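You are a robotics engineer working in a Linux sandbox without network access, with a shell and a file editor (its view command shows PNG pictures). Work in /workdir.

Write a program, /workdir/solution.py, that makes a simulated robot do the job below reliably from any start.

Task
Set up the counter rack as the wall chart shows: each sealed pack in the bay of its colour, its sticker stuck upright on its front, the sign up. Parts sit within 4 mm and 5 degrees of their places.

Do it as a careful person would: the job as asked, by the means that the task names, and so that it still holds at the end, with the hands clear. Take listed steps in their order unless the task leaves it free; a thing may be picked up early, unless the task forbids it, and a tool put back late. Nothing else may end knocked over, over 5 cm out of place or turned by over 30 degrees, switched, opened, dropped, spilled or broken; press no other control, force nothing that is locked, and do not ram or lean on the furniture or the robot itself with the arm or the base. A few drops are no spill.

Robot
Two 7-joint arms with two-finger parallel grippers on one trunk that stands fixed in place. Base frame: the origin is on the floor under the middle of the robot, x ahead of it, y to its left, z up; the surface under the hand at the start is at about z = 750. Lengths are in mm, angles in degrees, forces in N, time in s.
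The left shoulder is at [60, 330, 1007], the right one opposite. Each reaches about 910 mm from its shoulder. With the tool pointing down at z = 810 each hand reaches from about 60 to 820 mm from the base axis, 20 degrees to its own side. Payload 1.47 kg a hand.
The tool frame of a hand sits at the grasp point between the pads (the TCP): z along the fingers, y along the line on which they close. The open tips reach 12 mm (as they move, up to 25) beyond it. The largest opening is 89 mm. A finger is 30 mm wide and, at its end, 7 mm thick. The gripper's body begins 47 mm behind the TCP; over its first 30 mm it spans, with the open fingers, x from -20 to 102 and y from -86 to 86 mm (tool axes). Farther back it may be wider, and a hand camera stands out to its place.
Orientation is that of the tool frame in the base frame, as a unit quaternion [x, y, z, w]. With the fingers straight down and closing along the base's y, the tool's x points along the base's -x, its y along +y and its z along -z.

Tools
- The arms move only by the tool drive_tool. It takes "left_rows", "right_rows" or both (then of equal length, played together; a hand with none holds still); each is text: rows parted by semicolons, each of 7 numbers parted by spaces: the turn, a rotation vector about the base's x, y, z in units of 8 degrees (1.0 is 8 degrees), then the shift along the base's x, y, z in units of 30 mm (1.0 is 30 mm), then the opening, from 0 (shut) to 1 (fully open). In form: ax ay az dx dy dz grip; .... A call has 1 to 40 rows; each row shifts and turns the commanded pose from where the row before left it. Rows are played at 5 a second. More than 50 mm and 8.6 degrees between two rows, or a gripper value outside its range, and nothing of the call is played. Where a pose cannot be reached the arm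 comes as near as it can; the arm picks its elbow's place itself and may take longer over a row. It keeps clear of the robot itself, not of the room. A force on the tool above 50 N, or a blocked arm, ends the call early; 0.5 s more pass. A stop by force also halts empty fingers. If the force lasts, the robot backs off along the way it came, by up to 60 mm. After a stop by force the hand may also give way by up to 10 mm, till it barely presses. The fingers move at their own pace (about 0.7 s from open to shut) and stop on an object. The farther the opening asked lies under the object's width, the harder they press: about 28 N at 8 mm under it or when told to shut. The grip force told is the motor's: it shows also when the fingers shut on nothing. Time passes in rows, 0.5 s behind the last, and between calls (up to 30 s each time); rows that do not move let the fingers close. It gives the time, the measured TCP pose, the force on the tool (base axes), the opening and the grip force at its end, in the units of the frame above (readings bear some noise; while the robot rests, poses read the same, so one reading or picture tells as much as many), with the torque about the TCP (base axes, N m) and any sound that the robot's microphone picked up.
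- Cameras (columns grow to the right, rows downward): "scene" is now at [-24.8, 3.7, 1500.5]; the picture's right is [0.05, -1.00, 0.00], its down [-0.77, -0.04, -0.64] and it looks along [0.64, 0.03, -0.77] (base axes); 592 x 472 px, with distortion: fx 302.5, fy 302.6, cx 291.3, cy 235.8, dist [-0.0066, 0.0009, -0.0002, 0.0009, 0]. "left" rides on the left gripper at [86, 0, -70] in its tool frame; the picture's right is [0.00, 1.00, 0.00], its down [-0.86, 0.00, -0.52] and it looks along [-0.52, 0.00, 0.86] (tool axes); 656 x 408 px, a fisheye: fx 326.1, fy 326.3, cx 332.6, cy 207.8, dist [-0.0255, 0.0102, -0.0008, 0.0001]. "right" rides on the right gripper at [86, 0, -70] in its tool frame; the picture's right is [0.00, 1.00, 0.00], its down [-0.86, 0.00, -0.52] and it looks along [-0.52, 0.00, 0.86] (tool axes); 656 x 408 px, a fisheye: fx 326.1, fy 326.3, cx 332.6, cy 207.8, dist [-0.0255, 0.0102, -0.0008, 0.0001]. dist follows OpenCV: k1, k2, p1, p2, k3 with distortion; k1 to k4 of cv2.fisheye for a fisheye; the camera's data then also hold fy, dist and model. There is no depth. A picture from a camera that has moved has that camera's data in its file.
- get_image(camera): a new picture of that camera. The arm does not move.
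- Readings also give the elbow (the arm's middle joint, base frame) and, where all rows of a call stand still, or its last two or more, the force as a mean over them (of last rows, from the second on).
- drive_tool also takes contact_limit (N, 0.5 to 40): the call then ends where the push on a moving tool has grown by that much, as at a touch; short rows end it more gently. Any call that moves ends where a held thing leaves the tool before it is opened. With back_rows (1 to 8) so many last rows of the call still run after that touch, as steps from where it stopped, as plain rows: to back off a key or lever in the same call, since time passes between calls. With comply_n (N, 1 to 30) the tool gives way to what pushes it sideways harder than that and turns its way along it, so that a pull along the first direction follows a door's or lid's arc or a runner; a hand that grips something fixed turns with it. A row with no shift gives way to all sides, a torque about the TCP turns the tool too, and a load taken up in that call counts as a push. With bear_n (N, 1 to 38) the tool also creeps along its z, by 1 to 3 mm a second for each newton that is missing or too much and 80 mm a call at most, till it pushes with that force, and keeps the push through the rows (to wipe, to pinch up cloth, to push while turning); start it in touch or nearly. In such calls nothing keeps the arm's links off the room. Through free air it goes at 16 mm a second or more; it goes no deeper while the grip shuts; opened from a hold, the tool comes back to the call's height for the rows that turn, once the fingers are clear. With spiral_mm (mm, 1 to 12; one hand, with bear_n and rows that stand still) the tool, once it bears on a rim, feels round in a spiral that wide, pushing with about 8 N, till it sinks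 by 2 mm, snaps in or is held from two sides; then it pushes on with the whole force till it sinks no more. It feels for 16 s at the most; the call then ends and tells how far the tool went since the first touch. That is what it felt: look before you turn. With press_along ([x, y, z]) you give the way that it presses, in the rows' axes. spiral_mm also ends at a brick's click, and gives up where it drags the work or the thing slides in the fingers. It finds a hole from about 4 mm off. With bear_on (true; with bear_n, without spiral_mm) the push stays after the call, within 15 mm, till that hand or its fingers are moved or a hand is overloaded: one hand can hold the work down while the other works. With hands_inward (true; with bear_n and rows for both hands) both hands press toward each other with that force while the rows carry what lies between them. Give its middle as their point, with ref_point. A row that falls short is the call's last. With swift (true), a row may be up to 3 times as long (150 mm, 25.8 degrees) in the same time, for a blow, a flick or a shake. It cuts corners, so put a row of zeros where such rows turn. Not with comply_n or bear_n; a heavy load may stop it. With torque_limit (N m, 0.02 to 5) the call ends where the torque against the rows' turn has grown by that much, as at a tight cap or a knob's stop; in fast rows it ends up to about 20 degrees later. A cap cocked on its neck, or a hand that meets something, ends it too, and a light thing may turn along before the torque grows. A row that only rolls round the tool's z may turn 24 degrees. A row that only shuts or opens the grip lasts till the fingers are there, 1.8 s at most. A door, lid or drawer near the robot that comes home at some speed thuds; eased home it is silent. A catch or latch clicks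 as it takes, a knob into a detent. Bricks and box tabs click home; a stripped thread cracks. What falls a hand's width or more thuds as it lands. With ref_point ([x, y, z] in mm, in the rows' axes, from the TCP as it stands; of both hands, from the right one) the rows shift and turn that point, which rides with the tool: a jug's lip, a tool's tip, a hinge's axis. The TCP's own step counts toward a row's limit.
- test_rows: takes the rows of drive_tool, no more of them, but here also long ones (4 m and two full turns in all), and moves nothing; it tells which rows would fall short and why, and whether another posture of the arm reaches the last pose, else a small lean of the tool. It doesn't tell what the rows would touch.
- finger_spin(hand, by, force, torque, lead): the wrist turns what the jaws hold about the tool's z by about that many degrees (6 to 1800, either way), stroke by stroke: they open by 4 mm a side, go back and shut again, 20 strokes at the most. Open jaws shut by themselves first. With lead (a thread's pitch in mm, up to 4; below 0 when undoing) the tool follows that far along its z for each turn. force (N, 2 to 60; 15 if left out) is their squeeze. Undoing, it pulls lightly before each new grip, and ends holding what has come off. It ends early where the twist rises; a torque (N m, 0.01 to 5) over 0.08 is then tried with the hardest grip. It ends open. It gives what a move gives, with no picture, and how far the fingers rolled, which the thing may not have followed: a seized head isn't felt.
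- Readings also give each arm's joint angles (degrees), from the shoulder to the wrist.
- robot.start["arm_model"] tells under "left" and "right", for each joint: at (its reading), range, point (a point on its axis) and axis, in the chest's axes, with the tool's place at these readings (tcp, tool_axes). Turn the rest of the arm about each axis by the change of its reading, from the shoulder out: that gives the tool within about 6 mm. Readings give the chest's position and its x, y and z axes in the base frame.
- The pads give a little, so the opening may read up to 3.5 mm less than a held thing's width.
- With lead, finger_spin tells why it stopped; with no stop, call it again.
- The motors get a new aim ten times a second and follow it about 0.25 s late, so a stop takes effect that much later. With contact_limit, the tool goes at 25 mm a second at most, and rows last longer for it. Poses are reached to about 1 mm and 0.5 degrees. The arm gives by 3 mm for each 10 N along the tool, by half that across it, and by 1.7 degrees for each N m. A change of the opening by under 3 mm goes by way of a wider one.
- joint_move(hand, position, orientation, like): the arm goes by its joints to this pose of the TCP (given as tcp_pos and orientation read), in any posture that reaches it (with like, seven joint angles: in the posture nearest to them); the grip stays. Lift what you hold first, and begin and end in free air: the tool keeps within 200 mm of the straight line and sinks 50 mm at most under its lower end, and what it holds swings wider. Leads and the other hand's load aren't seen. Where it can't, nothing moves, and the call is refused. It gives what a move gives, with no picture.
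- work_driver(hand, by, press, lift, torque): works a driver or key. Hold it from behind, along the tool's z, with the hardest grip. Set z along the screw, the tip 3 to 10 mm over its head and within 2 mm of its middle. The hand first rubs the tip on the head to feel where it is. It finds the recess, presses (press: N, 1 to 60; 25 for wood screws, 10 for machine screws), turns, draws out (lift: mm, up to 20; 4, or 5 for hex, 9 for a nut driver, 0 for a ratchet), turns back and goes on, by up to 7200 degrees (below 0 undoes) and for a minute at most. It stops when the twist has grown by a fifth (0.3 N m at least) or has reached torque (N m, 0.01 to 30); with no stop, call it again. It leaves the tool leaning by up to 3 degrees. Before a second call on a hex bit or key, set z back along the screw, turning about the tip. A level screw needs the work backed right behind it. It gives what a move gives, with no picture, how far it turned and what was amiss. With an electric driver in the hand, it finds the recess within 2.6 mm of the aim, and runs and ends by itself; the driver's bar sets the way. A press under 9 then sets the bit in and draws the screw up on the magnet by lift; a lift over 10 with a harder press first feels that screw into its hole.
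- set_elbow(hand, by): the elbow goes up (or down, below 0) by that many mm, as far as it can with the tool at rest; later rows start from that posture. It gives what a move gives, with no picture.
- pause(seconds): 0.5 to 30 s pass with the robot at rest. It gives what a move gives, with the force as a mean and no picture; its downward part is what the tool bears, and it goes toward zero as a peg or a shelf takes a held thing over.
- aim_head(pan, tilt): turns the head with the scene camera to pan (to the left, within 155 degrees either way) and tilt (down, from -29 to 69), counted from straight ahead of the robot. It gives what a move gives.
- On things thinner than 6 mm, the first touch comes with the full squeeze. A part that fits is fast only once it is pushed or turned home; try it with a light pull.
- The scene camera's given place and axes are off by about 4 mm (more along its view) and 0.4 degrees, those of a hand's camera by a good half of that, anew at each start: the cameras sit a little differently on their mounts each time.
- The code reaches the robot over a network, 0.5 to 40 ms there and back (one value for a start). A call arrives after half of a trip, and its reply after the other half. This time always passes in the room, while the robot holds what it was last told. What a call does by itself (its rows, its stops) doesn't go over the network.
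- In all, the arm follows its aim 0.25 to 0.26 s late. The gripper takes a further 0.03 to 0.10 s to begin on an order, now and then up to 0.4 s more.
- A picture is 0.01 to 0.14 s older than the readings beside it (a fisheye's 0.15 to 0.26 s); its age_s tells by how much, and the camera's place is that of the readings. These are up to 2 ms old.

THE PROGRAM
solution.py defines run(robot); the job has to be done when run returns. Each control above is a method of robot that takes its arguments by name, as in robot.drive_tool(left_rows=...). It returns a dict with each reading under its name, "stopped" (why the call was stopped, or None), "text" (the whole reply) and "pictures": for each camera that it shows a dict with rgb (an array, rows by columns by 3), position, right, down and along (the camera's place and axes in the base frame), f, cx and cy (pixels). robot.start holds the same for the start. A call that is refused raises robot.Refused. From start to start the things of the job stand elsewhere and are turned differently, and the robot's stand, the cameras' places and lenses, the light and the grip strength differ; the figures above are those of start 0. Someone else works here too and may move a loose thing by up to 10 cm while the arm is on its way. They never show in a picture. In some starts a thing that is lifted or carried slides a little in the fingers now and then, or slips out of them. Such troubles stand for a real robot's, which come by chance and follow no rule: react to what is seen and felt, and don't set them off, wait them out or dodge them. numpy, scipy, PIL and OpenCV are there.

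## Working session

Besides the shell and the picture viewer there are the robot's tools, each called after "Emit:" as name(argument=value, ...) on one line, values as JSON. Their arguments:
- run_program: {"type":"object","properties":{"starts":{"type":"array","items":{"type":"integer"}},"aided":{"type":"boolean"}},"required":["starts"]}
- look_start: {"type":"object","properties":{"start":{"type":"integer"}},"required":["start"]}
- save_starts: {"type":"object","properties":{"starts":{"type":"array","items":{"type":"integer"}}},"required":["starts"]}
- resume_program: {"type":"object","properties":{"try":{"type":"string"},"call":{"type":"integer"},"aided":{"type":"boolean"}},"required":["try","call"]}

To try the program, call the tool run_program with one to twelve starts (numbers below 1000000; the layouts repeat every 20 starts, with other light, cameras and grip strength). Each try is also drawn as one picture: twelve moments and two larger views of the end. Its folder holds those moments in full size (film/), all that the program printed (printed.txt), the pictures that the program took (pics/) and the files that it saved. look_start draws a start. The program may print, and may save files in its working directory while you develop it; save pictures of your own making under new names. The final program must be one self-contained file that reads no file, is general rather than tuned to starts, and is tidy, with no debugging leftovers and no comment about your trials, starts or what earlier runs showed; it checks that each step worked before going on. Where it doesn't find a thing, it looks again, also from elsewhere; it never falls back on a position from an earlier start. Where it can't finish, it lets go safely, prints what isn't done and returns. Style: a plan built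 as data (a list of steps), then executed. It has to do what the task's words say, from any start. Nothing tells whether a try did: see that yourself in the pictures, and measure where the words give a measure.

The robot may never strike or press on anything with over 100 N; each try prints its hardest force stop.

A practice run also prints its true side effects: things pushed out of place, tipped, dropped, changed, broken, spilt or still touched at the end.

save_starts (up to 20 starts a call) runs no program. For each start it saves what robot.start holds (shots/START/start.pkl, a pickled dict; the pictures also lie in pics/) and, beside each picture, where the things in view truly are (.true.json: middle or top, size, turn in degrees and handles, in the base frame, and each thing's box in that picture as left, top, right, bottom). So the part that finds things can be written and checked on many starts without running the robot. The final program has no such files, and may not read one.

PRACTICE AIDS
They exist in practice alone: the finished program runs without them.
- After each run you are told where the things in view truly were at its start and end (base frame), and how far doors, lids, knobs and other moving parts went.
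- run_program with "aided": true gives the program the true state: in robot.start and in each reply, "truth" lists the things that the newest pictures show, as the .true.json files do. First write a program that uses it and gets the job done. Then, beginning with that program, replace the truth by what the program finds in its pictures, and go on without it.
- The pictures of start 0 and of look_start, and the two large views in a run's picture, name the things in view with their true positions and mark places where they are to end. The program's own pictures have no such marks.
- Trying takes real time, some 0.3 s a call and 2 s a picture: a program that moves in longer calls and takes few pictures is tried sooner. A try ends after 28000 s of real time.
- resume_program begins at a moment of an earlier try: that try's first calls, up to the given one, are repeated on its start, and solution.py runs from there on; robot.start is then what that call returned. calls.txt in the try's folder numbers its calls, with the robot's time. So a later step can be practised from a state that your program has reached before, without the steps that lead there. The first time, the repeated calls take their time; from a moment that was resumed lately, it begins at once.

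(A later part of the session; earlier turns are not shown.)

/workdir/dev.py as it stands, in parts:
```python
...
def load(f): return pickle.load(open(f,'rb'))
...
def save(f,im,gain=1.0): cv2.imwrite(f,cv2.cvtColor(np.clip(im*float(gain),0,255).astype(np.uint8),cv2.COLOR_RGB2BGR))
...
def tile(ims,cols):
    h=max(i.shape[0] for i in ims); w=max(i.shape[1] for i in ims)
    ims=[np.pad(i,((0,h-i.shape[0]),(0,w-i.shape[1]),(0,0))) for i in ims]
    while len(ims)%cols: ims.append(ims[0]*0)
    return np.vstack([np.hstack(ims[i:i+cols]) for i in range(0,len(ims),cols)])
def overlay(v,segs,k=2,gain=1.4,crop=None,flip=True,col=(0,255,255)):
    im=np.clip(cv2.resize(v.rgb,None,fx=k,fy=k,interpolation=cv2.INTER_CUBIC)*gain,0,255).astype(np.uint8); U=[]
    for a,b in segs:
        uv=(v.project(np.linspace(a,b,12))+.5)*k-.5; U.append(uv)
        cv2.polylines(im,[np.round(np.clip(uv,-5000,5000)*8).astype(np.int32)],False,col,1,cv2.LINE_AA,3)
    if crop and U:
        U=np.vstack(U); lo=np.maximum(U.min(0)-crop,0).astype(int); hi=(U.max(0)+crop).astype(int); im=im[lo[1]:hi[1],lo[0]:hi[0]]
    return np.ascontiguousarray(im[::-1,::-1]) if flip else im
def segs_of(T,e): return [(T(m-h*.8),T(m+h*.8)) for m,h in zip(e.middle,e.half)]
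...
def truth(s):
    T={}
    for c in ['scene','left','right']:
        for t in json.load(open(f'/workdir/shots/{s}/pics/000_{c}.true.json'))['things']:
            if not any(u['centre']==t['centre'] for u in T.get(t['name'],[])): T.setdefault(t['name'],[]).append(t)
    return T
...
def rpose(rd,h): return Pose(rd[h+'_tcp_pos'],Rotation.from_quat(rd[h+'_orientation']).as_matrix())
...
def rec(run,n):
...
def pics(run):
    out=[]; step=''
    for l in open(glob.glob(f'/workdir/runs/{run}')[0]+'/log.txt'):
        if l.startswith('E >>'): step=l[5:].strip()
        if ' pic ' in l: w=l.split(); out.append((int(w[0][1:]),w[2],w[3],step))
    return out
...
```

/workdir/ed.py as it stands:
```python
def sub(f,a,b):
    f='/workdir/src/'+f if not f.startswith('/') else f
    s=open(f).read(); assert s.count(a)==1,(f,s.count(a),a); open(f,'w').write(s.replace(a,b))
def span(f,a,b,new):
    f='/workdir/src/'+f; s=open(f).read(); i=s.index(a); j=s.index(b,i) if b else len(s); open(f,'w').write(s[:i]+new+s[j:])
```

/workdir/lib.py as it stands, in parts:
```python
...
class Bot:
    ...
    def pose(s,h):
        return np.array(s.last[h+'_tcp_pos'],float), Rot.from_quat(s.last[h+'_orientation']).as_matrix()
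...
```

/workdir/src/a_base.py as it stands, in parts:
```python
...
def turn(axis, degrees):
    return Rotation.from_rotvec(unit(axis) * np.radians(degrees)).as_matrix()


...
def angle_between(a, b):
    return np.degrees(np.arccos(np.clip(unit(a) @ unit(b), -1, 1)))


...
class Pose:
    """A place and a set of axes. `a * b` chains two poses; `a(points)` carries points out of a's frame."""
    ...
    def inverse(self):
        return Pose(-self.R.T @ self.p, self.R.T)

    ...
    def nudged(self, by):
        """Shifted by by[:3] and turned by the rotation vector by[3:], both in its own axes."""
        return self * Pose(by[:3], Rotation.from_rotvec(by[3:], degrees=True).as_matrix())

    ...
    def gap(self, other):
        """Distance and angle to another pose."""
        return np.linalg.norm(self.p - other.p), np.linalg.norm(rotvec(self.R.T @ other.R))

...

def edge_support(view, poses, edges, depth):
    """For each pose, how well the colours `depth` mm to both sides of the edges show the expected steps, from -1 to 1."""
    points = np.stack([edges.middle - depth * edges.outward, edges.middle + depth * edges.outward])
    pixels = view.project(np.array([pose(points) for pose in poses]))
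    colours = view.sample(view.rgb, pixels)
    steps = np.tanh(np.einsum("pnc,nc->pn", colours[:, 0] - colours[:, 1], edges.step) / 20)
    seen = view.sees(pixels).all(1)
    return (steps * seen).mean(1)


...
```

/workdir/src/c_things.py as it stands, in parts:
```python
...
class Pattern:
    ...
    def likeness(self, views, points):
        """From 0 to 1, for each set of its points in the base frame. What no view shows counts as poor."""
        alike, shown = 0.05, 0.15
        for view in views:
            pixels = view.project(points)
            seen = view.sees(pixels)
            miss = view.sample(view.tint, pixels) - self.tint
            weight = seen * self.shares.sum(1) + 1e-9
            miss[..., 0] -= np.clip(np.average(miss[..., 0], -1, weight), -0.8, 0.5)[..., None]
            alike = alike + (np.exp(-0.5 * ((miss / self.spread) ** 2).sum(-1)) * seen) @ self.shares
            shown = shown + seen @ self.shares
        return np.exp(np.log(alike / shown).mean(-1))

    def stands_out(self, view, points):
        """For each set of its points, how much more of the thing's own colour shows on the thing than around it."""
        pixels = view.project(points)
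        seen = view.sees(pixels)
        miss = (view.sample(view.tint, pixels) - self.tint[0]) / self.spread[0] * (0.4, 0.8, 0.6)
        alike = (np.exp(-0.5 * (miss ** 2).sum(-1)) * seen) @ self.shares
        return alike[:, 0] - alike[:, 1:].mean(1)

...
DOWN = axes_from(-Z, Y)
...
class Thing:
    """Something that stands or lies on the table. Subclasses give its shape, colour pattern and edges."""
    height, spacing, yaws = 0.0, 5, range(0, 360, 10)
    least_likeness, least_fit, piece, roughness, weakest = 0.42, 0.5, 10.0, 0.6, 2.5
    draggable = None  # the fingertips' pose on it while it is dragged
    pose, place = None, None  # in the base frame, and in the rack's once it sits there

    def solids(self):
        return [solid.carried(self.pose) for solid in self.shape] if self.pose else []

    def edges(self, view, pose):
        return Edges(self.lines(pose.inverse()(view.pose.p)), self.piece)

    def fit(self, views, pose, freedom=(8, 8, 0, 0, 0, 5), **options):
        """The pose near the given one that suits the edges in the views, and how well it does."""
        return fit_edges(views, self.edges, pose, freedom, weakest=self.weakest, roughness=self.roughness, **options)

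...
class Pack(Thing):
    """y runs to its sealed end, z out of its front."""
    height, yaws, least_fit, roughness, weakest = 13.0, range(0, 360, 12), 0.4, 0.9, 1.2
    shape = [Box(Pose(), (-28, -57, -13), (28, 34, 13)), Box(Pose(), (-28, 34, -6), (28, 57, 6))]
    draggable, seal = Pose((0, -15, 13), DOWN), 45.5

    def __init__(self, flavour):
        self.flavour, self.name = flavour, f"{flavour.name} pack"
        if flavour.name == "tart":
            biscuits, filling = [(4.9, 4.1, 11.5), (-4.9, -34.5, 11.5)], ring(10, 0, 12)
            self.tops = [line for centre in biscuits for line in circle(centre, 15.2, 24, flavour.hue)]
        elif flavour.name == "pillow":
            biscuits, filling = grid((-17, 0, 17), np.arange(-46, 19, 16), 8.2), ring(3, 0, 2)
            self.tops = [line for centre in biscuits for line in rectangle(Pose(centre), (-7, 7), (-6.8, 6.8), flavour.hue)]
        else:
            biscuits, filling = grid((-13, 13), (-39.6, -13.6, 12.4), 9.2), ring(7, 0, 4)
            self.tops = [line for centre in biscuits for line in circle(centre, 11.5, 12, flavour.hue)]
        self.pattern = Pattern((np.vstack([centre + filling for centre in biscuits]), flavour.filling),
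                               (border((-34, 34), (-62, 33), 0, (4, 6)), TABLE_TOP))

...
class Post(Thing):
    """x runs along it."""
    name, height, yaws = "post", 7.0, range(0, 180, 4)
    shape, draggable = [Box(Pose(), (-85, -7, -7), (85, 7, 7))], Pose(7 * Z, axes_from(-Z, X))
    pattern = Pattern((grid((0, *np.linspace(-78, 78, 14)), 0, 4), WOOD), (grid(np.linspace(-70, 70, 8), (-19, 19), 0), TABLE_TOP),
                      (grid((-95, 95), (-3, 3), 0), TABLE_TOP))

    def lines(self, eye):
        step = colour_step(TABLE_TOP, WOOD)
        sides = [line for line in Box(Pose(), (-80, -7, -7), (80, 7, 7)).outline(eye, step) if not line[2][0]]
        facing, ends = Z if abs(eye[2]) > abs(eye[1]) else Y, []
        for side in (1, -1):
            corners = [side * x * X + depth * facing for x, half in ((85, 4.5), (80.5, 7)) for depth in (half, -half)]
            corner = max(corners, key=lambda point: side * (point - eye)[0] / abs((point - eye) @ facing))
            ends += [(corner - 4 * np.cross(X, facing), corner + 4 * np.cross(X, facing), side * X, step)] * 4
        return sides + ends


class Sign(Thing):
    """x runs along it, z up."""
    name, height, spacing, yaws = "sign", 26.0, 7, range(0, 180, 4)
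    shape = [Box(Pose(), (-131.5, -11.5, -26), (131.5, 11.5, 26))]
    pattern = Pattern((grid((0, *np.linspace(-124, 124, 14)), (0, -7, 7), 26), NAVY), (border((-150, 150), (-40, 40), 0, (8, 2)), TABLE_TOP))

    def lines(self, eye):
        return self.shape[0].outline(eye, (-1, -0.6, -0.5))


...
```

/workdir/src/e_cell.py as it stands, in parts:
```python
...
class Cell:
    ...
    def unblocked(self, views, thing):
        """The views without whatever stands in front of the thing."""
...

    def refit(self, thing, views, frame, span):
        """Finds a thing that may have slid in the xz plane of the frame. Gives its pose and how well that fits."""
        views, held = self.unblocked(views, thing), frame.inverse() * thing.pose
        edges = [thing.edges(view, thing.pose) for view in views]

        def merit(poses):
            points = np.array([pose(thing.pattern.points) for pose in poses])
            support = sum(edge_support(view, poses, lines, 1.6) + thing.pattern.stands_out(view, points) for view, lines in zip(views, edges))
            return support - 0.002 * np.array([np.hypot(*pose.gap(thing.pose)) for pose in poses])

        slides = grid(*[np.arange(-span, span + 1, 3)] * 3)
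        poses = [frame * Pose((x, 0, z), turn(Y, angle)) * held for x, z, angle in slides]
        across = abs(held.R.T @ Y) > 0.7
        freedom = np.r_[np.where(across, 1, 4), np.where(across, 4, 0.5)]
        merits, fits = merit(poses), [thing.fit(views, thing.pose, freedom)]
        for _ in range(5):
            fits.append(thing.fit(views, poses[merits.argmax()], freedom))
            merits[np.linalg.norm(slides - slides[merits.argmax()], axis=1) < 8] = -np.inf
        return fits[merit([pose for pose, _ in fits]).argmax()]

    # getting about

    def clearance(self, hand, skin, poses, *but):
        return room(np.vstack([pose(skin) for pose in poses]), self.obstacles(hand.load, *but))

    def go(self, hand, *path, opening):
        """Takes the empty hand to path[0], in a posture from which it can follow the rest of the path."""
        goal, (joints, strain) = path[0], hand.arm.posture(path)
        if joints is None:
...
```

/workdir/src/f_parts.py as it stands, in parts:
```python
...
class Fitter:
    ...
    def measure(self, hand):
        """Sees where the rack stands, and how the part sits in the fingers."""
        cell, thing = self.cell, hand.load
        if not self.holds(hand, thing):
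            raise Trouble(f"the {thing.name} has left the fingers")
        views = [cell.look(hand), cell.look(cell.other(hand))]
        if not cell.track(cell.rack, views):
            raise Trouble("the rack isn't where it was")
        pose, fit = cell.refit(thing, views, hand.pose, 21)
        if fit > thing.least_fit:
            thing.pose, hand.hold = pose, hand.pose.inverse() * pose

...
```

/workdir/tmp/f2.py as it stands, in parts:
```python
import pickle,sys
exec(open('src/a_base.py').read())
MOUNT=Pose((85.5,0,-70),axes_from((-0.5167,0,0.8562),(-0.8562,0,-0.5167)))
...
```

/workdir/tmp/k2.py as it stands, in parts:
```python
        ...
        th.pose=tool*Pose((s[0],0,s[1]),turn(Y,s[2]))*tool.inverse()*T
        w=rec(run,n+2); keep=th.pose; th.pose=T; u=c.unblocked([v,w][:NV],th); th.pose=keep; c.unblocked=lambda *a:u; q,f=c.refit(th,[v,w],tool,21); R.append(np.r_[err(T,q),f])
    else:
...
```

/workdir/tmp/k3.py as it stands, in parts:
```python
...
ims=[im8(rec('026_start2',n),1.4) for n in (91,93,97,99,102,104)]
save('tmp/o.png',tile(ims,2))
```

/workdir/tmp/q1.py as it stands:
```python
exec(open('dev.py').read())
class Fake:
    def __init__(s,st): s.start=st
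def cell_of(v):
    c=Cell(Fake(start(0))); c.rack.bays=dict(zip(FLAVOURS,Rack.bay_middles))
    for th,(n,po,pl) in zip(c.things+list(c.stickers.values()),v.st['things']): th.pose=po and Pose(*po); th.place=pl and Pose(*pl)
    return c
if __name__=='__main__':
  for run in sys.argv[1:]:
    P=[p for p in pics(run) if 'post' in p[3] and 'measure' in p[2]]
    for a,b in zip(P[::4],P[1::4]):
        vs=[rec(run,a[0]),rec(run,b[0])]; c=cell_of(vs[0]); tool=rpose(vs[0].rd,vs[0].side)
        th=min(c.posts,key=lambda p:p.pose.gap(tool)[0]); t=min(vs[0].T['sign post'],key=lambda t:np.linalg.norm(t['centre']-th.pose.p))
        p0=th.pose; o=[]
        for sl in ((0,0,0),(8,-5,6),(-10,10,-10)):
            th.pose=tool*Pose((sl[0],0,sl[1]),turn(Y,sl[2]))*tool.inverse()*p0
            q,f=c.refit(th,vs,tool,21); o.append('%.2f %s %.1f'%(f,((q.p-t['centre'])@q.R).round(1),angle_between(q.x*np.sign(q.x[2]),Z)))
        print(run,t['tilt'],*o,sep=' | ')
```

```bash
cd /workdir; python3 - <<'E'
from ed import *
sub('c_things.py','[(4.9, 4.1, 11.5), (-4.9, -34.5, 11.5)]','[(4.9, 4.1, 12.2), (-4.9, -34.5, 12.2)]')
sub('c_things.py','np.arange(-46, 19, 16), 8.2)','np.arange(-46, 19, 16), 8)')
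sub('e_cell.py','np.r_[np.where(across, 1, 4), np.where(across, 4, 0.5)]','np.r_[np.where(across, 1, 15), np.where(across, 15, 0.5)]')
sub('e_cell.py','''        merits, fits = merit(poses), [thing.fit(views, thing.pose, freedom)]
        for _ in range(5):
            fits.append(thing.fit(views, poses[merits.argmax()], freedom))
            merits[np.linalg.norm(slides - slides[merits.argmax()], axis=1) < 8] = -np.inf
''','''        merits, guesses = merit(poses), [thing.pose]
        for _ in range(4):
            guesses.append(poses[merits.argmax()])
            merits[np.linalg.norm(slides - slides[merits.argmax()], axis=1) < 8] = -np.inf
        fits = [thing.fit(views, guess, freedom, reaches=(5, 4, 3, 2, 2, 2)) for guess in guesses]
''')
E
sed -i 's/th.pose=tool\*Pose((sl\[0\]/u=c.unblocked(vs,th) if sl==(0,0,0) else u; c.unblocked=lambda *a:u; th.pose=tool*Pose((sl[0]/; s/P\[::4\],P\[1::4\]/P[::2],P[1::2]/' tmp/q1.py
export OMP_NUM_THREADS=1; (NV=1 ./py tmp/k2.py held > tmp/o1.txt &  ./py tmp/q1.py 025_start3 025_start14 025_start5 025_start8 026_start0 026_start18 > tmp/o2.txt; wait); cat tmp/o1.txt; echo; cat tmp/o2.txt
```

```text
   024_start3 92 [-0.55  0.63  2.52  3.57 -0.04 -0.09  0.96]
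held tart 35 med [-0.42  0.11  0.26  1.3  -0.01 -0.05  1.  ] 
      std [0.41 0.38 0.62 0.66 0.04 0.07 0.01] min [0.96] max [1.]
   026_start11 27 [-0.63  0.02 -1.57 -4.03  0.05 -0.07  0.38]
   026_start18 64 [ 0.23  0.56 -0.85 -3.77 -0.01  0.13  0.74]
held pillow 31 med [-0.34  0.12 -0.12 -1.46  0.01 -0.06  0.75] 
      std [0.61 0.71 0.8  0.93 0.04 0.1  0.11] min [0.38] max [0.91]
held berry 26 med [ 0.46  0.07  0.07 -0.15  0.01  0.03  0.86] 
      std [0.56 0.29 0.55 0.35 0.04 0.14 0.08] min [0.63] max [0.97]
held matcha 12 med [ 0.8  -0.14 -0.18 -0.34  0.    0.04  0.89] 
      std [0.41 0.5  0.61 0.38 0.06 0.15 0.05] min [0.83] max [0.96]

025_start3 | 177 | 0.65 [-23.4  -0.9  -1.3] 2.4 | 0.68 [-19.3  -0.9  -1.3] 2.4 | 0.66 [-23.   -0.9  -1.3] 2.3
025_start3 | 180 | 0.59 [-29.   -0.5  -1.3] 0.1 | 0.60 [-32.1  -0.5  -1.3] 0.2 | 0.57 [-22.3  -0.5  -1.3] 0.1
025_start3 | 180 | 0.70 [-17.2   0.1   0.1] 0.4 | 0.70 [-17.2   0.1   0.1] 0.4 | 0.70 [-17.2   0.1   0.1] 0.4
025_start3 | 180 | 0.64 [-35.4   0.2   0.3] 0.1 | 0.67 [-22.    0.2   0.3] 0.3 | 0.65 [-21.3   0.2   0.3] 0.3
025_start14 | 180 | 0.71 [-21.    0.2  -0.2] 0.1 | 0.68 [-19.9   0.1  -0.1] 0.1 | 0.70 [-30.6   0.2  -0.2] 0.1
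025_start14 | 180 | 0.66 [-20.9  -0.2  -0.1] 0.2 | 0.66 [-36.7  -0.2  -0.1] 0.3 | 0.65 [-31.   -0.2  -0.1] 0.1
025_start14 | 180 | 0.62 [-24.8   0.7  -0.4] 0.3 | 0.52 [-18.    0.7  -1.4] 1.5 | 0.62 [-24.7   0.7  -0.4] 0.3
025_start14 | 179 | 0.55 [-38.5   0.7  -0.8] 1.3 | 0.63 [-33.5   0.7  -0.8] 1.4 | 0.63 [-33.2   0.7  -0.8] 1.4
025_start5 | 180 | 0.64 [-30.4   0.4  -0.7] 0.2 | 0.68 [-18.7   0.4  -0.7] 0.3 | 0.66 [-19.3   0.4  -0.7] 0.2
025_start5 | 180 | 0.61 [-22.4  -0.2   0.1] 0.2 | 0.63 [-29.6  -0.2   0.1] 0.1 | 0.63 [-34.   -0.2   0.1] 0.2
025_start5 | 180 | 0.48 [-2.  -0.5 -1. ] 3.7 | 0.49 [-19.6  -0.5  -0.7] 3.3 | 0.48 [-2.  -0.5 -1. ] 3.7
025_start5 | 180 | 0.65 [ 0.3 -1.2  1.5] 0.2 | 0.66 [-3.  -1.4  1.5] 0.1 | 0.65 [ 0.3 -1.2  1.5] 0.2
025_start8 | 0 | 0.83 [ 2.3  0.8 -0.9] 0.4 | 0.83 [ 2.3  0.8 -0.9] 0.4 | 0.83 [ 2.3  0.8 -0.9] 0.4
025_start8 | 0 | 0.67 [ 1.6  0.6 -1.8] 0.5 | 0.67 [ 1.6  0.6 -1.8] 0.5 | 0.67 [ 1.6  0.6 -1.8] 0.5
025_start8 | 0 | 0.73 [27.4  0.4  0.8] 0.4 | 0.73 [27.4  0.4  0.8] 0.4 | 0.73 [27.4  0.4  0.8] 0.4
025_start8 | 0 | 0.52 [8.1 0.4 1.1] 0.2 | 0.57 [6.9 0.4 1.1] 0.2 | 0.54 [7.8 0.4 1.1] 0.2
026_start0 | 180 | 0.71 [-17.    0.4  -0. ] 0.4 | 0.69 [-26.7   0.4  -0. ] 0.4 | 0.71 [-16.7   0.4  -0. ] 0.4
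026_start0 | 180 | 0.55 [-32.2   0.2  -0.1] 0.6 | 0.56 [-23.6   0.2  -0.1] 0.5 | 0.52 [-7.2  0.2 -0.1] 0.5
026_start0 | 0 | 0.70 [15.   0.   0.9] 0.1 | 0.70 [15.   0.   0.9] 0.1 | 0.70 [15.   0.   0.9] 0.1
026_start0 | 0 | 0.52 [32.8 -0.5  1.2] 0.4 | 0.52 [28.7 -0.6  1.3] 0.4 | 0.52 [19.7 -0.6  1.3] 0.4
026_start18 | 180 | 0.68 [-20.5   0.4   0.7] 0.2 | 0.68 [-19.3   0.4   0.7] 0.2 | 0.72 [-10.    0.4   0.7] 0.2
026_start18 | 180 | 0.53 [-35.8   1.    1. ] 0.4 | 0.52 [-28.1   1.    1. ] 0.3 | 0.52 [-30.2   1.    1. ] 0.3
026_start18 | 179 | 0.81 [0.4 0.6 1.3] 0.6 | 0.81 [0.4 0.6 1.3] 0.6 | 0.81 [0.4 0.6 1.3] 0.6
026_start18 | 179 | 0.80 [0.8 0.8 1.5] 0.3 | 0.80 [0.8 0.8 1.5] 0.3 | 0.80 [0.8 0.8 1.5] 0.3
```

```bash
cd /workdir; cat > tmp/q2.py <<'E'
exec(open('tmp/q1.py').read().split("if __name__")[0])
ims=[]
for run,idx in (('025_start3',0),('026_start0',2),('025_start5',2)):
    P=[p for p in pics(run) if 'post' in p[3] and 'measure' in p[2]]
    a,b=P[2*idx:2*idx+2]; vs=[rec(run,a[0]),rec(run,b[0])]; c=cell_of(vs[0]); tool=rpose(vs[0].rd,vs[0].side)
    th=min(c.posts,key=lambda p:p.pose.gap(tool)[0])
    for v in c.unblocked(vs,th):
        v.rgb=v.rgb*(0.6+0.4*v.clear[...,None]); ims.append(overlay(v,segs_of(th.pose,th.edges(v,th.pose))[::3],k=1,gain=1.5))
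save('tmp/o.png',tile(ims,2))
E
./py tmp/q2.py
```

```text
(no output)
```

View /workdir/tmp/o.png

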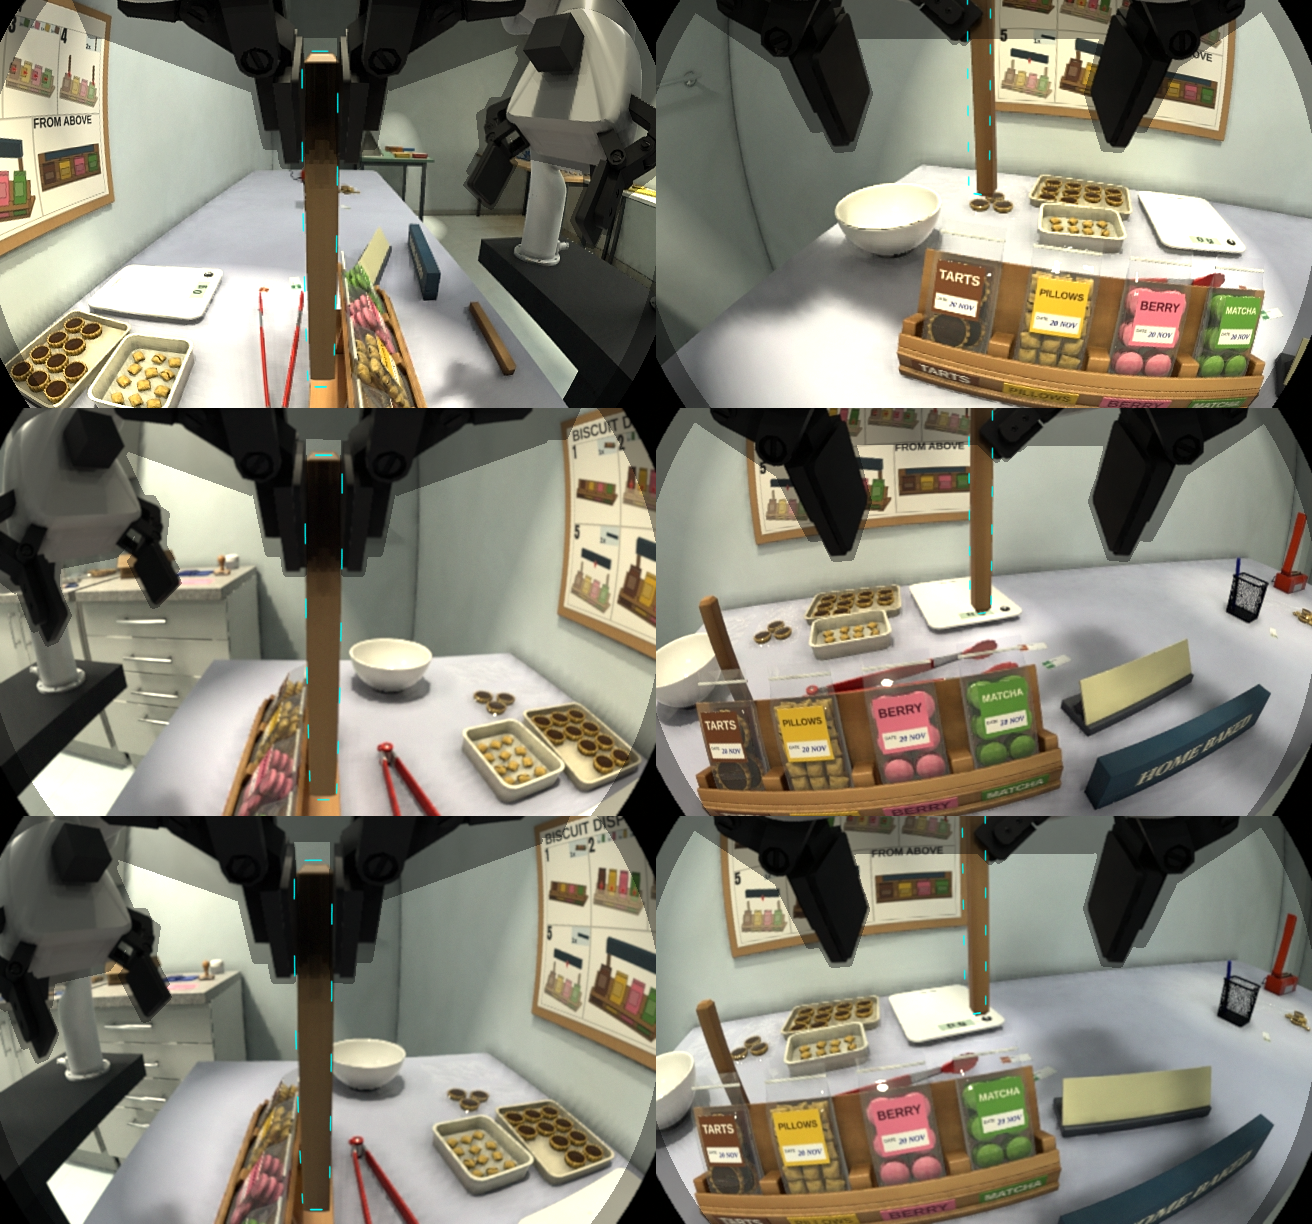

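```bash
cd /workdir; python3 - <<'E'
from ed import *
sub('a_base.py','return (steps * seen).mean(1)','return (steps * seen).sum(1) / (at_least_usual(seen.sum(1)) + 1)')
sub('a_base.py','def edge_support(','''def at_least_usual(shown):
    """How much each pose shows, for taking means: a pose gains nothing by showing more or less than the others."""
    return np.maximum(shown, np.median(shown, axis=0))


def edge_support(''')
sub('c_things.py','* seen) @ self.shares\n        return alike[:, 0]','* seen) @ self.shares / (at_least_usual(seen @ self.shares) + 0.05)\n        return alike[:, 0]')
E
export OMP_NUM_THREADS=1; (NV=1 ./py tmp/k2.py held > tmp/o1.txt &  ./py tmp/q1.py 025_start3 025_start14 025_start5 025_start8 026_start0 026_start18 > tmp/o2.txt; wait); cat tmp/o1.txt; echo; cat tmp/o2.txt
```

```text
   024_start3 92 [-0.54  0.62  2.5   3.46 -0.05 -0.09  0.96]
   025_start14 89 [-0.4  -5.88 19.47 -6.72  0.01 -0.05  0.51]
held tart 35 med [-0.41  0.11  0.28  1.34 -0.01 -0.05  1.  ] 
      std [0.4  1.07 3.25 1.48 0.04 0.08 0.08] min [0.51] max [1.]
   026_start11 27 [-0.63  0.02 -1.57 -4.03  0.05 -0.07  0.38]
   026_start18 64 [ 0.23  0.56 -0.85 -3.77 -0.01  0.13  0.74]
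held pillow 31 med [-0.32  0.12 -0.12 -1.54  0.   -0.05  0.75] 
      std [0.62 0.72 0.83 0.96 0.04 0.12 0.11] min [0.38] max [0.91]
held berry 26 med [ 0.46  0.07  0.08 -0.15  0.01  0.03  0.86] 
      std [0.56 0.29 0.55 0.35 0.04 0.14 0.08] min [0.63] max [0.97]
held matcha 12 med [ 0.8  -0.14 -0.18 -0.36  0.02  0.04  0.88] 
      std [0.41 0.5  0.62 0.37 0.06 0.15 0.05] min [0.83] max [0.96]

025_start3 | 177 | 0.75 [-12.3  -0.9  -1.3] 2.4 | 0.75 [-12.3  -0.9  -1.3] 2.4 | 0.75 [-12.3  -0.9  -1.3] 2.4
025_start3 | 180 | 0.59 [-29.   -0.5  -1.3] 0.1 | 0.60 [-32.1  -0.5  -1.3] 0.2 | 0.57 [-22.3  -0.5  -1.3] 0.1
025_start3 | 180 | 0.70 [-17.2   0.1   0.1] 0.4 | 0.70 [-17.2   0.1   0.1] 0.4 | 0.70 [-17.2   0.1   0.1] 0.4
025_start3 | 180 | 0.66 [-34.6   0.2   0.3] 0.2 | 0.69 [-24.9   0.2   0.3] 0.3 | 0.65 [-21.3   0.2   0.3] 0.3
025_start14 | 180 | 0.71 [-14.4   0.1  -0.2] 0.2 | 0.68 [-19.9   0.1  -0.1] 0.1 | 0.71 [-14.4   0.1  -0.2] 0.2
025_start14 | 180 | 0.66 [-20.9  -0.2  -0.1] 0.2 | 0.66 [-36.7  -0.2  -0.1] 0.3 | 0.64 [-37.6  -0.2  -0.1] 0.3
025_start14 | 180 | 0.62 [-24.8   0.7  -0.4] 0.3 | 0.52 [-18.    0.7  -1.4] 1.5 | 0.62 [-24.7   0.7  -0.4] 0.3
025_start14 | 179 | 0.63 [-33.6   0.7  -0.8] 1.4 | 0.61 [-28.8   0.7  -0.8] 1.4 | 0.63 [-33.2   0.7  -0.8] 1.4
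025_start5 | 180 | 0.68 [-19.8   0.4  -0.7] 0.2 | 0.68 [-18.7   0.4  -0.7] 0.3 | 0.66 [-19.3   0.4  -0.7] 0.2
025_start5 | 180 | 0.63 [-34.3  -0.2   0.1] 0.2 | 0.65 [-28.9  -0.2   0.1] 0.1 | 0.63 [-34.   -0.2   0.1] 0.2
025_start5 | 180 | 0.48 [-2.  -0.5 -1. ] 3.7 | 0.68 [-6.4 -0.5  2. ] 0.7 | 0.68 [-6.4 -0.5  2. ] 0.7
025_start5 | 180 | 0.53 [-7.3 -1.3  1.5] 0.1 | 0.66 [-3.  -1.4  1.5] 0.1 | 0.60 [-2.9 -1.4  1.5] 0.1
025_start8 | 0 | 0.83 [ 2.3  0.8 -0.9] 0.3 | 0.83 [ 2.3  0.8 -0.9] 0.4 | 0.83 [ 2.3  0.8 -0.9] 0.4
025_start8 | 0 | 0.67 [ 1.6  0.6 -1.8] 0.5 | 0.67 [ 1.6  0.6 -1.8] 0.5 | 0.67 [ 1.6  0.6 -1.8] 0.5
025_start8 | 0 | 0.75 [16.   0.4  0.8] 0.4 | 0.75 [16.1  0.4  0.8] 0.4 | 0.73 [27.4  0.4  0.8] 0.4
025_start8 | 0 | 0.52 [8.1 0.4 1.1] 0.2 | 0.59 [23.9  0.4  1.1] 0.4 | 0.54 [7.5 0.4 1.1] 0.2
026_start0 | 180 | 0.71 [-17.    0.4  -0. ] 0.4 | 0.69 [-15.8   0.4  -0.1] 0.4 | 0.71 [-16.7   0.4  -0. ] 0.4
026_start0 | 180 | 0.55 [-32.2   0.2  -0.1] 0.6 | 0.56 [-23.6   0.2  -0.1] 0.5 | 0.54 [-26.6   0.2  -0.2] 0.4
026_start0 | 0 | 0.70 [15.   0.   0.9] 0.1 | 0.70 [15.   0.   0.9] 0.1 | 0.70 [15.   0.   0.9] 0.1
026_start0 | 0 | 0.52 [32.8 -0.5  1.2] 0.4 | 0.52 [28.7 -0.6  1.3] 0.4 | 0.52 [19.7 -0.6  1.3] 0.4
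026_start18 | 180 | 0.72 [-10.    0.4   0.7] 0.2 | 0.72 [-10.    0.4   0.7] 0.2 | 0.72 [-10.    0.4   0.7] 0.2
026_start18 | 180 | 0.52 [-29.8   1.    1. ] 0.3 | 0.52 [-28.1   1.    1. ] 0.3 | 0.52 [-30.2   1.    1. ] 0.3
026_start18 | 179 | 0.81 [0.4 0.6 1.3] 0.6 | 0.81 [0.4 0.6 1.3] 0.6 | 0.81 [0.4 0.6 1.3] 0.6
026_start18 | 179 | 0.80 [0.8 0.8 1.5] 0.3 | 0.80 [0.8 0.8 1.5] 0.3 | 0.80 [0.8 0.8 1.5] 0.3
```

```bash
cd /workdir; python3 - <<'E'
from ed import *
span('e_cell.py','    def refit','    # getting about','''    def refit(self, thing, views, grasp_point):
        """Finds a held thing that may have slid or turned between the pads. Gives its pose and how well that fits."""
        views, pivot = self.unblocked(views, thing), Pose(thing.pose.inverse()(grasp_point))
        edges = [thing.edges(view, thing.pose) for view in views]

        def merit(poses):
            points = np.array([pose(thing.pattern.points) for pose in poses])
            support = sum(edge_support(view, poses, lines, 1.6) + thing.pattern.stands_out(view, points) for view, lines in zip(views, edges))
            return support - 0.002 * np.array([np.hypot(*pose.gap(thing.pose)) for pose in poses])

        slides = np.array(list(itertools.product(*[range(-21 * free, 21 * free + 1, 3) for free in thing.play])))
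        poses = [(thing.pose * pivot).nudged(slide) * pivot.inverse() for slide in slides]
        merits, guesses = merit(poses), [thing.pose]
        for _ in range(4):
            guesses.append(poses[merits.argmax()])
            merits[np.linalg.norm(slides - slides[merits.argmax()], axis=1) < 8] = -np.inf
        freedom = np.where(thing.play, 15, (0.7, 1, 1, 0.5, 0.5, 0.5))
        poses, fits = zip(*[thing.fit(views, guess, freedom, reaches=(5, 4, 3, 2, 2, 2)) for guess in guesses])
        best = np.argmax(merit(poses) + fits)
        return poses[best], fits[best]

''')
sub('f_parts.py','hand.pose, 21)','hand.pose.p)')
f='c_things.py'
sub(f,'''    pose, place = None, None''','''    play = None  # along and about which of its axes it can be seen to slide in the fingers
    pose, place = None, None''')
sub(f,'''    draggable, seal = Pose((0, -15, 13), DOWN), 45.5''','''    draggable, play, seal = Pose((0, -15, 13), DOWN), (0, 1, 1, 1, 0, 0), 45.5''')
sub(f,'''    name, height, yaws = "post", 7.0, range(0, 180, 4)''','''    name, height, yaws, play = "post", 7.0, range(0, 180, 4), (0, 0, 1, 0, 1, 0)''')
sub(f,'''    name, height, spacing, yaws = "sign", 26.0, 7, range(0, 180, 4)''','''    name, height, spacing, yaws, play = "sign", 26.0, 7, range(0, 180, 4), (1, 0, 1, 0, 1, 0)''')
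E
sed -i 's/tool,21)/tool.p)/' tmp/k2.py tmp/q1.py
cat > tmp/q3.py <<'E'
exec(open('tmp/q1.py').read().split("if __name__")[0])
for run in ('026_start0','026_start18'):
    P=[p for p in pics(run) if 'sign' in p[3] and 'measure' in p[2]]
    for a,b in zip(P[::2],P[1::2]):
        vs=[rec(run,a[0]),rec(run,b[0])]; c=cell_of(vs[0]); tool=rpose(vs[0].rd,vs[0].side); th=c.sign; t=vs[0].T['shop sign'][0]; p0=th.pose; o=[]
        u=c.unblocked(vs,th); c.unblocked=lambda *a:u
        for sl in ((0,0,0),(8,-5,6),(-10,10,-10)):
            th.pose=tool*Pose((sl[0],0,sl[1]),turn(Y,sl[2]))*tool.inverse()*p0
            q,f=c.refit(th,vs,tool.p); o.append('%.2f %s %.1f'%(f,((q.p-t['centre'])@q.R).round(1),angle_between(q.z,Z)))
        print(run,t['tilt'],*o,sep=' | ')
E
export OMP_NUM_THREADS=1; (NV=1 ./py tmp/k2.py held > tmp/o1.txt &  ./py tmp/q1.py 025_start3 025_start14 025_start5 025_start8 026_start0 026_start18 > tmp/o2.txt; ./py tmp/q3.py >> tmp/o2.txt; wait); cat tmp/o1.txt; echo; cat tmp/o2.txt
```

```text
   024_start3 92 [-0.52  0.61  2.49  3.36 -0.03 -0.08  0.96]
held tart 35 med [-0.39  0.13  0.27  1.3  -0.03 -0.07  1.  ] 
      std [0.38 0.37 0.61 0.67 0.04 0.1  0.01] min [0.96] max [1.]
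   024_start14 58 [-0.34 -0.31  0.03 -3.04  0.01 -0.14  0.61]
   025_start14 63 [-0.29  0.01  0.12 -3.01 -0.01 -0.14  0.64]
   026_start11 27 [-0.29  1.25 -1.92  2.95 -0.02 -0.07  0.4 ]
   026_start11 68 [-0.84  0.37  1.55 -3.68 -0.07 -0.11  0.44]
   026_start18 64 [ 0.15  0.64 -0.77 -3.03 -0.01  0.16  0.75]
held pillow 31 med [-0.29  0.09 -0.21 -1.7  -0.01 -0.02  0.77] 
      std [0.49 0.74 0.87 1.17 0.03 0.13 0.11] min [0.4] max [0.91]
held berry 26 med [ 0.44  0.07  0.06 -0.07  0.03  0.06  0.86] 
      std [0.53 0.29 0.55 0.33 0.04 0.14 0.08] min [0.63] max [0.97]
held matcha 12 med [ 0.75 -0.13 -0.19 -0.39  0.05  0.05  0.89] 
      std [0.38 0.5  0.62 0.37 0.05 0.16 0.05] min [0.83] max [0.96]

025_start3 | 177 | 0.86 [ 1.5 -0.9 -1.3] 2.5 | 0.78 [-2.4 -0.9 -1.3] 2.4 | 0.78 [-2.  -0.9 -1.3] 2.4
025_start3 | 180 | 0.57 [-23.7  -0.5  -1.3] 0.1 | 0.62 [-27.7  -0.5  -1.3] 0.0 | 0.58 [-29.   -0.5  -1.3] 0.1
025_start3 | 180 | 0.79 [1.2 0.1 0.1] 0.4 | 0.66 [-6.6  0.1  0.1] 0.3 | 0.79 [0.3 0.1 0.2] 0.2
025_start3 | 180 | 0.61 [-9.1  0.2  0.3] 0.2 | 0.62 [-7.2  0.2  0.3] 0.3 | 0.60 [-10.5   0.2   0.3] 0.3
025_start14 | 180 | 0.77 [-3.   0.1 -0.4] 0.0 | 0.81 [ 0.8  0.2 -0.2] 0.2 | 0.66 [-7.4  0.2 -0.2] 0.2
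025_start14 | 180 | 0.66 [-21.   -0.2  -0.1] 0.2 | 0.70 [-22.7  -0.2  -0.1] 0.2 | 0.67 [-22.3  -0.2  -0.1] 0.1
025_start14 | 180 | 0.57 [-1.3  0.7 -2.1] 2.1 | 0.60 [ 1.4  0.7 -1.6] 1.7 | 0.64 [-3.   0.7 -0.4] 0.3
025_start14 | 179 | 0.62 [-20.    0.7  -0.8] 1.4 | 0.62 [-27.4   0.7  -0.8] 1.4 | 0.61 [-28.2   0.7  -0.8] 1.3
025_start5 | 180 | 0.74 [ 0.7  0.4 -0.8] 0.2 | 0.65 [-6.5  0.3 -0.8] 0.2 | 0.65 [-6.9  0.3 -0.8] 0.2
025_start5 | 180 | 0.66 [-19.4  -0.2   0.1] 0.1 | 0.62 [-22.4  -0.2   0.1] 0.2 | 0.66 [-26.1  -0.2   0.1] 0.2
025_start5 | 180 | 0.69 [-0.  -0.4  2. ] 0.7 | 0.62 [-3.6 -0.5  2. ] 0.7 | 0.64 [-3.8 -0.5  2.1] 0.6
025_start5 | 180 | 0.63 [ 0.8 -1.2  1.7] 0.4 | 0.50 [-6.2 -1.2  1.5] 0.0 | 0.60 [-3.4 -1.4  1.4] 0.5
025_start8 | 0 | 0.83 [ 1.9  0.8 -1. ] 0.2 | 0.83 [ 2.8  0.7 -0.8] 0.5 | 0.83 [ 2.4  0.8 -0.9] 0.4
025_start8 | 0 | 0.68 [ 1.8  0.6 -1.7] 0.6 | 0.65 [ 5.2  0.6 -1.7] 0.8 | 0.67 [ 1.7  0.6 -1.8] 0.6
025_start8 | 0 | 0.79 [0.3 0.4 0.9] 0.4 | 0.79 [0.2 0.4 0.9] 0.4 | 0.67 [6.9 0.4 0.8] 0.4
025_start8 | 0 | 0.76 [0.5 0.4 0.8] 0.9 | 0.52 [8.  0.4 1.1] 0.2 | 0.52 [8.3 0.4 1.1] 0.2
026_start0 | 180 | 0.77 [-2.8  0.4 -0.2] 0.2 | 0.76 [-6.4  0.4 -0.1] 0.4 | 0.68 [-6.3  0.4 -0.1] 0.4
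026_start0 | 180 | 0.52 [-7.8  0.2 -0.1] 0.5 | 0.54 [-8.2  0.2 -0.1] 0.5 | 0.52 [-7.5  0.2 -0.1] 0.4
026_start0 | 0 | 0.77 [3.6 0.  0.9] 0.1 | 0.77 [4.2 0.1 1. ] 0.2 | 0.70 [4.4 0.1 1. ] 0.2
026_start0 | 0 | 0.65 [-0.3 -0.6  1.3] 0.2 | 0.55 [ 3.7 -0.5  1.2] 0.1 | 0.52 [ 8.9 -0.5  1.3] 0.5
026_start18 | 180 | 0.81 [0.6 0.3 0.7] 0.2 | 0.72 [-10.4   0.4   0.7] 0.2 | 0.66 [-6.9  0.4  0.7] 0.2
026_start18 | 180 | 0.52 [-14.4   1.    1. ] 0.3 | 0.52 [-17.   1.   1.] 0.4 | 0.53 [-20.1   1.    1. ] 0.3
026_start18 | 179 | 0.81 [0.3 0.6 1.4] 0.6 | 0.81 [0.3 0.6 1.3] 0.6 | 0.80 [-3.4  0.6  1.4] 0.5
026_start18 | 179 | 0.80 [0.8 0.8 1.5] 0.3 | 0.80 [0.8 0.8 1.5] 0.3 | 0.80 [0.8 0.8 1.5] 0.2
026_start0 | 0 | 0.97 [ 0.4  0.  -0.9] 0.4 | 0.97 [ 0.4  0.  -0.9] 0.4 | 0.97 [ 0.4  0.  -0.9] 0.4
026_start0 | 0 | 0.96 [ 0.5  0.  -0.6] 0.3 | 0.96 [ 0.5  0.  -0.6] 0.3 | 0.96 [ 0.5  0.  -0.6] 0.3
026_start18 | 0 | 0.97 [ 0.2 -0.4 -0.1] 0.3 | 0.97 [ 0.2 -0.4 -0.1] 0.3 | 0.97 [ 0.2 -0.5 -0.1] 0.3
026_start18 | 0 | 0.97 [0.7 0.3 0.2] 0.3 | 0.97 [0.7 0.3 0.2] 0.3 | 0.97 [0.7 0.3 0.2] 0.3
```

```bash
cd /workdir; cat > tmp/mv.py <<'E'
exec(open('dev.py').read())
for d in sorted(sum([glob.glob('runs/'+a+'_start*') for a in sys.argv[1:]],[])):
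    s=int(d.split('start')[1]); last={}
    try: seq=[(0,'start',[t for ts in truth(s).values() for t in ts])]
    except Exception: seq=[]
    for n,c,who,step in pics(d[5:]): seq.append((n,step,load(d+'/%03d.pkl'%n)[1] or []))
    for n,step,T in seq:
        for t in T:
            if 'sticker' in t['name'] and 'stand' not in t['name'] and 0: continue
            k=t['name']; c=np.array(t['centre'])
            if k=='sign post':
                L=last.setdefault(k,[])
                if c[2]<760 and not any(np.linalg.norm(c-x)<4 for x in L):
                    L.append(c)
                    if len(L)>2: print(d[5:],n,step,k,L)
                continue
            if k in last and np.linalg.norm(c-last[k][0])>4 and abs(c[2]-last[k][0][2])<3 and c[2]<815: print(d[5:],n,step,'|',k,c-last[k][0],t['yaw']-last[k][1])
            last[k]=c,t['yaw']
E
./py tmp/mv.py 024 025 026; cat runs/026_start0/printed.txt | head -30
```

```text
024_start14 48 seat the pillow pack | pillow biscuit [  2. -26.   0.] 74.0
024_start14 60 seat the pillow pack | pillow biscuit [ 25. -22.   0.] 43.0
024_start14 60 seat the pillow pack | pillow biscuit [-4. 54.  0.] -125.0
024_start14 63 seat the pillow pack | pillow biscuit [  4. -54.   0.] 125.0
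024_start14 63 seat the pillow pack | pillow biscuit [-4. 54.  0.] -125.0
024_start14 65 seat the pillow pack | pillow biscuit [  4. -54.   0.] 125.0
024_start14 65 seat the pillow pack | pillow biscuit [-4. 54.  0.] -125.0
024_start14 79 seat the tart pack | pillow biscuit [-23.  -6.   0.] 8.0
024_start14 89 seat the tart pack | pillow biscuit [23.  6.  0.] -8.0
024_start14 91 seat the tart pack | pillow biscuit [-23.  -6.   0.] 8.0
024_start14 91 seat the tart pack | pillow biscuit [  2. -26.   0.] 74.0
024_start14 94 seat the tart pack | pillow biscuit [-2. 26.  0.] -74.0
024_start14 94 seat the tart pack | pillow biscuit [  2. -26.   0.] 74.0
024_start14 96 seat the tart pack | pillow biscuit [-2. 26.  0.] -74.0
024_start14 96 seat the tart pack | pillow biscuit [  2. -26.   0.] 74.0
024_start14 100 seat the tart pack | pillow biscuit [-2. 26.  0.] -74.0
024_start14 100 seat the tart pack | pillow biscuit [  2. -26.   0.] 74.0
024_start14 102 seat the tart pack | pillow biscuit [-2. 26.  0.] -74.0
024_start14 102 seat the tart pack | pillow biscuit [  2. -26.   0.] 74.0
024_start14 105 seat the tart pack | pillow biscuit [-2. 26.  0.] -74.0
024_start14 105 seat the tart pack | pillow biscuit [  2. -26.   0.] 74.0
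024_start14 107 seat the tart pack | pillow biscuit [-2. 26.  0.] -74.0
024_start14 107 seat the tart pack | pillow biscuit [  2. -26.   0.] 74.0
024_start14 111 seat the tart pack | pillow biscuit [-2. 26.  0.] -74.0
024_start14 111 seat the tart pack | pillow biscuit [  2. -26.   0.] 74.0
024_start14 113 seat the tart pack | pillow biscuit [-2. 26.  0.] -74.0
024_start14 113 seat the tart pack | pillow biscuit [  2. -26.   0.] 74.0
024_start3 57 seat the pillow pack | pillow biscuit [-27.  49.   0.] -117.0
024_start3 57 seat the pillow pack | pillow biscuit [  2. -26.   0.] 74.0
024_start3 57 seat the pillow pack | pillow biscuit [  0. -23.   0.] 3.0
024_start3 60 seat the pillow pack | pillow biscuit [-2. 49.  0.] -77.0
024_start3 60 seat the pillow pack | pillow biscuit [  2. -26.   0.] 74.0
024_start3 62 seat the pillow pack | pillow biscuit [-2. 26.  0.] -74.0
024_start3 62 seat the pillow pack | pillow biscuit [  2. -26.   0.] 74.0
024_start3 76 seat the tart pack | chocolate tart [  6. -40.   0.] 30.0
024_start3 76 seat the tart pack | pillow biscuit [-2. 26.  0.] -74.0
024_start3 86 seat the tart pack | pillow biscuit [  2. -26.   0.] 74.0
024_start3 88 seat the tart pack | pillow biscuit [-2. 26.  0.] -74.0
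024_start3 88 seat the tart pack | pillow biscuit [  2. -26.   0.] 74.0
024_start3 92 seat the tart pack | pillow biscuit [-2. 26.  0.] -74.0
024_start3 92 seat the tart pack | pillow biscuit [  2. -26.   0.] 74.0
024_start3 94 seat the tart pack | pillow biscuit [-2. 26.  0.] -74.0
024_start3 94 seat the tart pack | pillow biscuit [  2. -26.   0.] 74.0
024_start3 98 seat the tart pack | pillow biscuit [-2. 26.  0.] -74.0
024_start3 98 seat the tart pack | pillow biscuit [  2. -26.   0.] 74.0
024_start3 100 seat the tart pack | pillow biscuit [-2. 26.  0.] -74.0
024_start3 100 seat the tart pack | pillow biscuit [  2. -26.   0.] 74.0
024_start3 103 seat the tart pack | pillow biscuit [-2. 26.  0.] -74.0
024_start3 103 seat the tart pack | pillow biscuit [  2. -26.   0.] 74.0
024_start3 105 seat the tart pack | pillow biscuit [-2. 26.  0.] -74.0
024_start3 105 seat the tart pack | pillow biscuit [  2. -26.   0.] 74.0
025_start14 48 seat the pillow pack | pillow biscuit [  2. -26.   0.] 74.0
025_start14 58 seat the pillow pack | pillow biscuit [ 25. -22.   0.] 43.0
025_start14 58 seat the pillow pack | pillow biscuit [ 3. 25.  0.] -96.0
025_start14 60 seat the pillow pack | pillow biscuit [ -3. -25.   0.] 96.0
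025_start14 60 seat the pillow pack | pillow biscuit [-4. 54.  0.] -125.0
025_start14 63 seat the pillow pack | pillow biscuit [  4. -54.   0.] 125.0
025_start14 63 seat the pillow pack | pillow biscuit [-4. 54.  0.] -125.0
025_start14 65 seat the pillow pack | pillow biscuit [  4. -54.   0.] 125.0
025_start14 65 seat the pillow pack | pillow biscuit [-4. 54.  0.] -125.0
025_start14 79 seat the tart pack | pillow biscuit [-23.  -6.   0.] 8.0
025_start14 89 seat the tart pack | pillow biscuit [23.  6.  0.] -8.0
025_start14 91 seat the tart pack | pillow biscuit [-23.  -6.   0.] 8.0
025_start14 91 seat the tart pack | pillow biscuit [  2. -26.   0.] 74.0
025_start14 94 seat the tart pack | pillow biscuit [-2. 26.  0.] -74.0
025_start14 94 seat the tart pack | pillow biscuit [  2. -26.   0.] 74.0
025_start14 96 seat the tart pack | pillow biscuit [-2. 26.  0.] -74.0
025_start14 96 seat the tart pack | pillow biscuit [  2. -26.   0.] 74.0
025_start14 101 seat the tart pack | pillow biscuit [-2. 26.  0.] -74.0
025_start14 101 seat the tart pack | pillow biscuit [  2. -26.   0.] 74.0
025_start14 103 seat the tart pack | pillow biscuit [-2. 26.  0.] -74.0
025_start14 103 seat the tart pack | pillow biscuit [  2. -26.   0.] 74.0
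025_start14 116 seat the matcha pack | sealed matcha biscuit pack [-38.   0.   0.] 0.0
025_start14 116 seat the matcha pack | pillow biscuit [-2. 26.  0.] -74.0
025_start14 116 seat the matcha pack | chocolate tart [  6. -41.   0.] 30.0Traceback (most recent call last):
  File "/workdir/tmp/mv.py", line 18, in <module>
    last[k]=c,t['yaw']
              ~^^^^^^^
KeyError: 'yaw'
```

```bash
cd /workdir; sed -i "s/if 'sticker' in t\['name'\] and 'stand' not in t\['name'\] and 0: continue/if not any(w in t['name'] for w in ('pack','sticker','sign','rack','bowl')): continue/; s/t\['yaw'\]/t.get('yaw',0)/g" tmp/mv.py; ./py tmp/mv.py 024 025 026 | cut -c1-170 | head -60
```

```text
025_start14 116 seat the matcha pack | sealed matcha biscuit pack [-38.   0.   0.] 0.0
025_start14 313 stand the right post sign post [array([343., -26., 757.]), array([428., -34., 757.]), array([408.,   1., 757.])]
025_start3 113 seat the matcha pack | sealed matcha biscuit pack [-38.   0.   0.] 0.0
025_start5 115 seat the matcha pack | sealed matcha biscuit pack [-39.   0.   0.] 0.0
026_start0 115 seat the matcha pack | sealed matcha biscuit pack [-40.   0.   0.] 0.0
026_start0 312 stand the right post sign post [array([445.,  56., 757.]), array([497.,  17., 757.]), array([464.,  35., 757.])]
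026_start12 82 seat the pillow pack: the fingers didn't get round the pillow pack | sealed pillow biscuit pack [-26.  32.   0.] -1.0
026_start12 181 seat the matcha pack | sealed matcha biscuit pack [-128.   73.    0.] 0.0
026_start18 128 seat the matcha pack | sealed matcha biscuit pack [ -5. 125.   0.] -38.0
026_start18 158 seat the matcha pack: the matcha pack can't be approached | sealed matcha biscuit pack [-78. -61.   0.] 1.0
026_start18 189 seat the matcha pack: the matcha pack can't be approached | sealed matcha biscuit pack [-35.  18.   0.] 0.0
```

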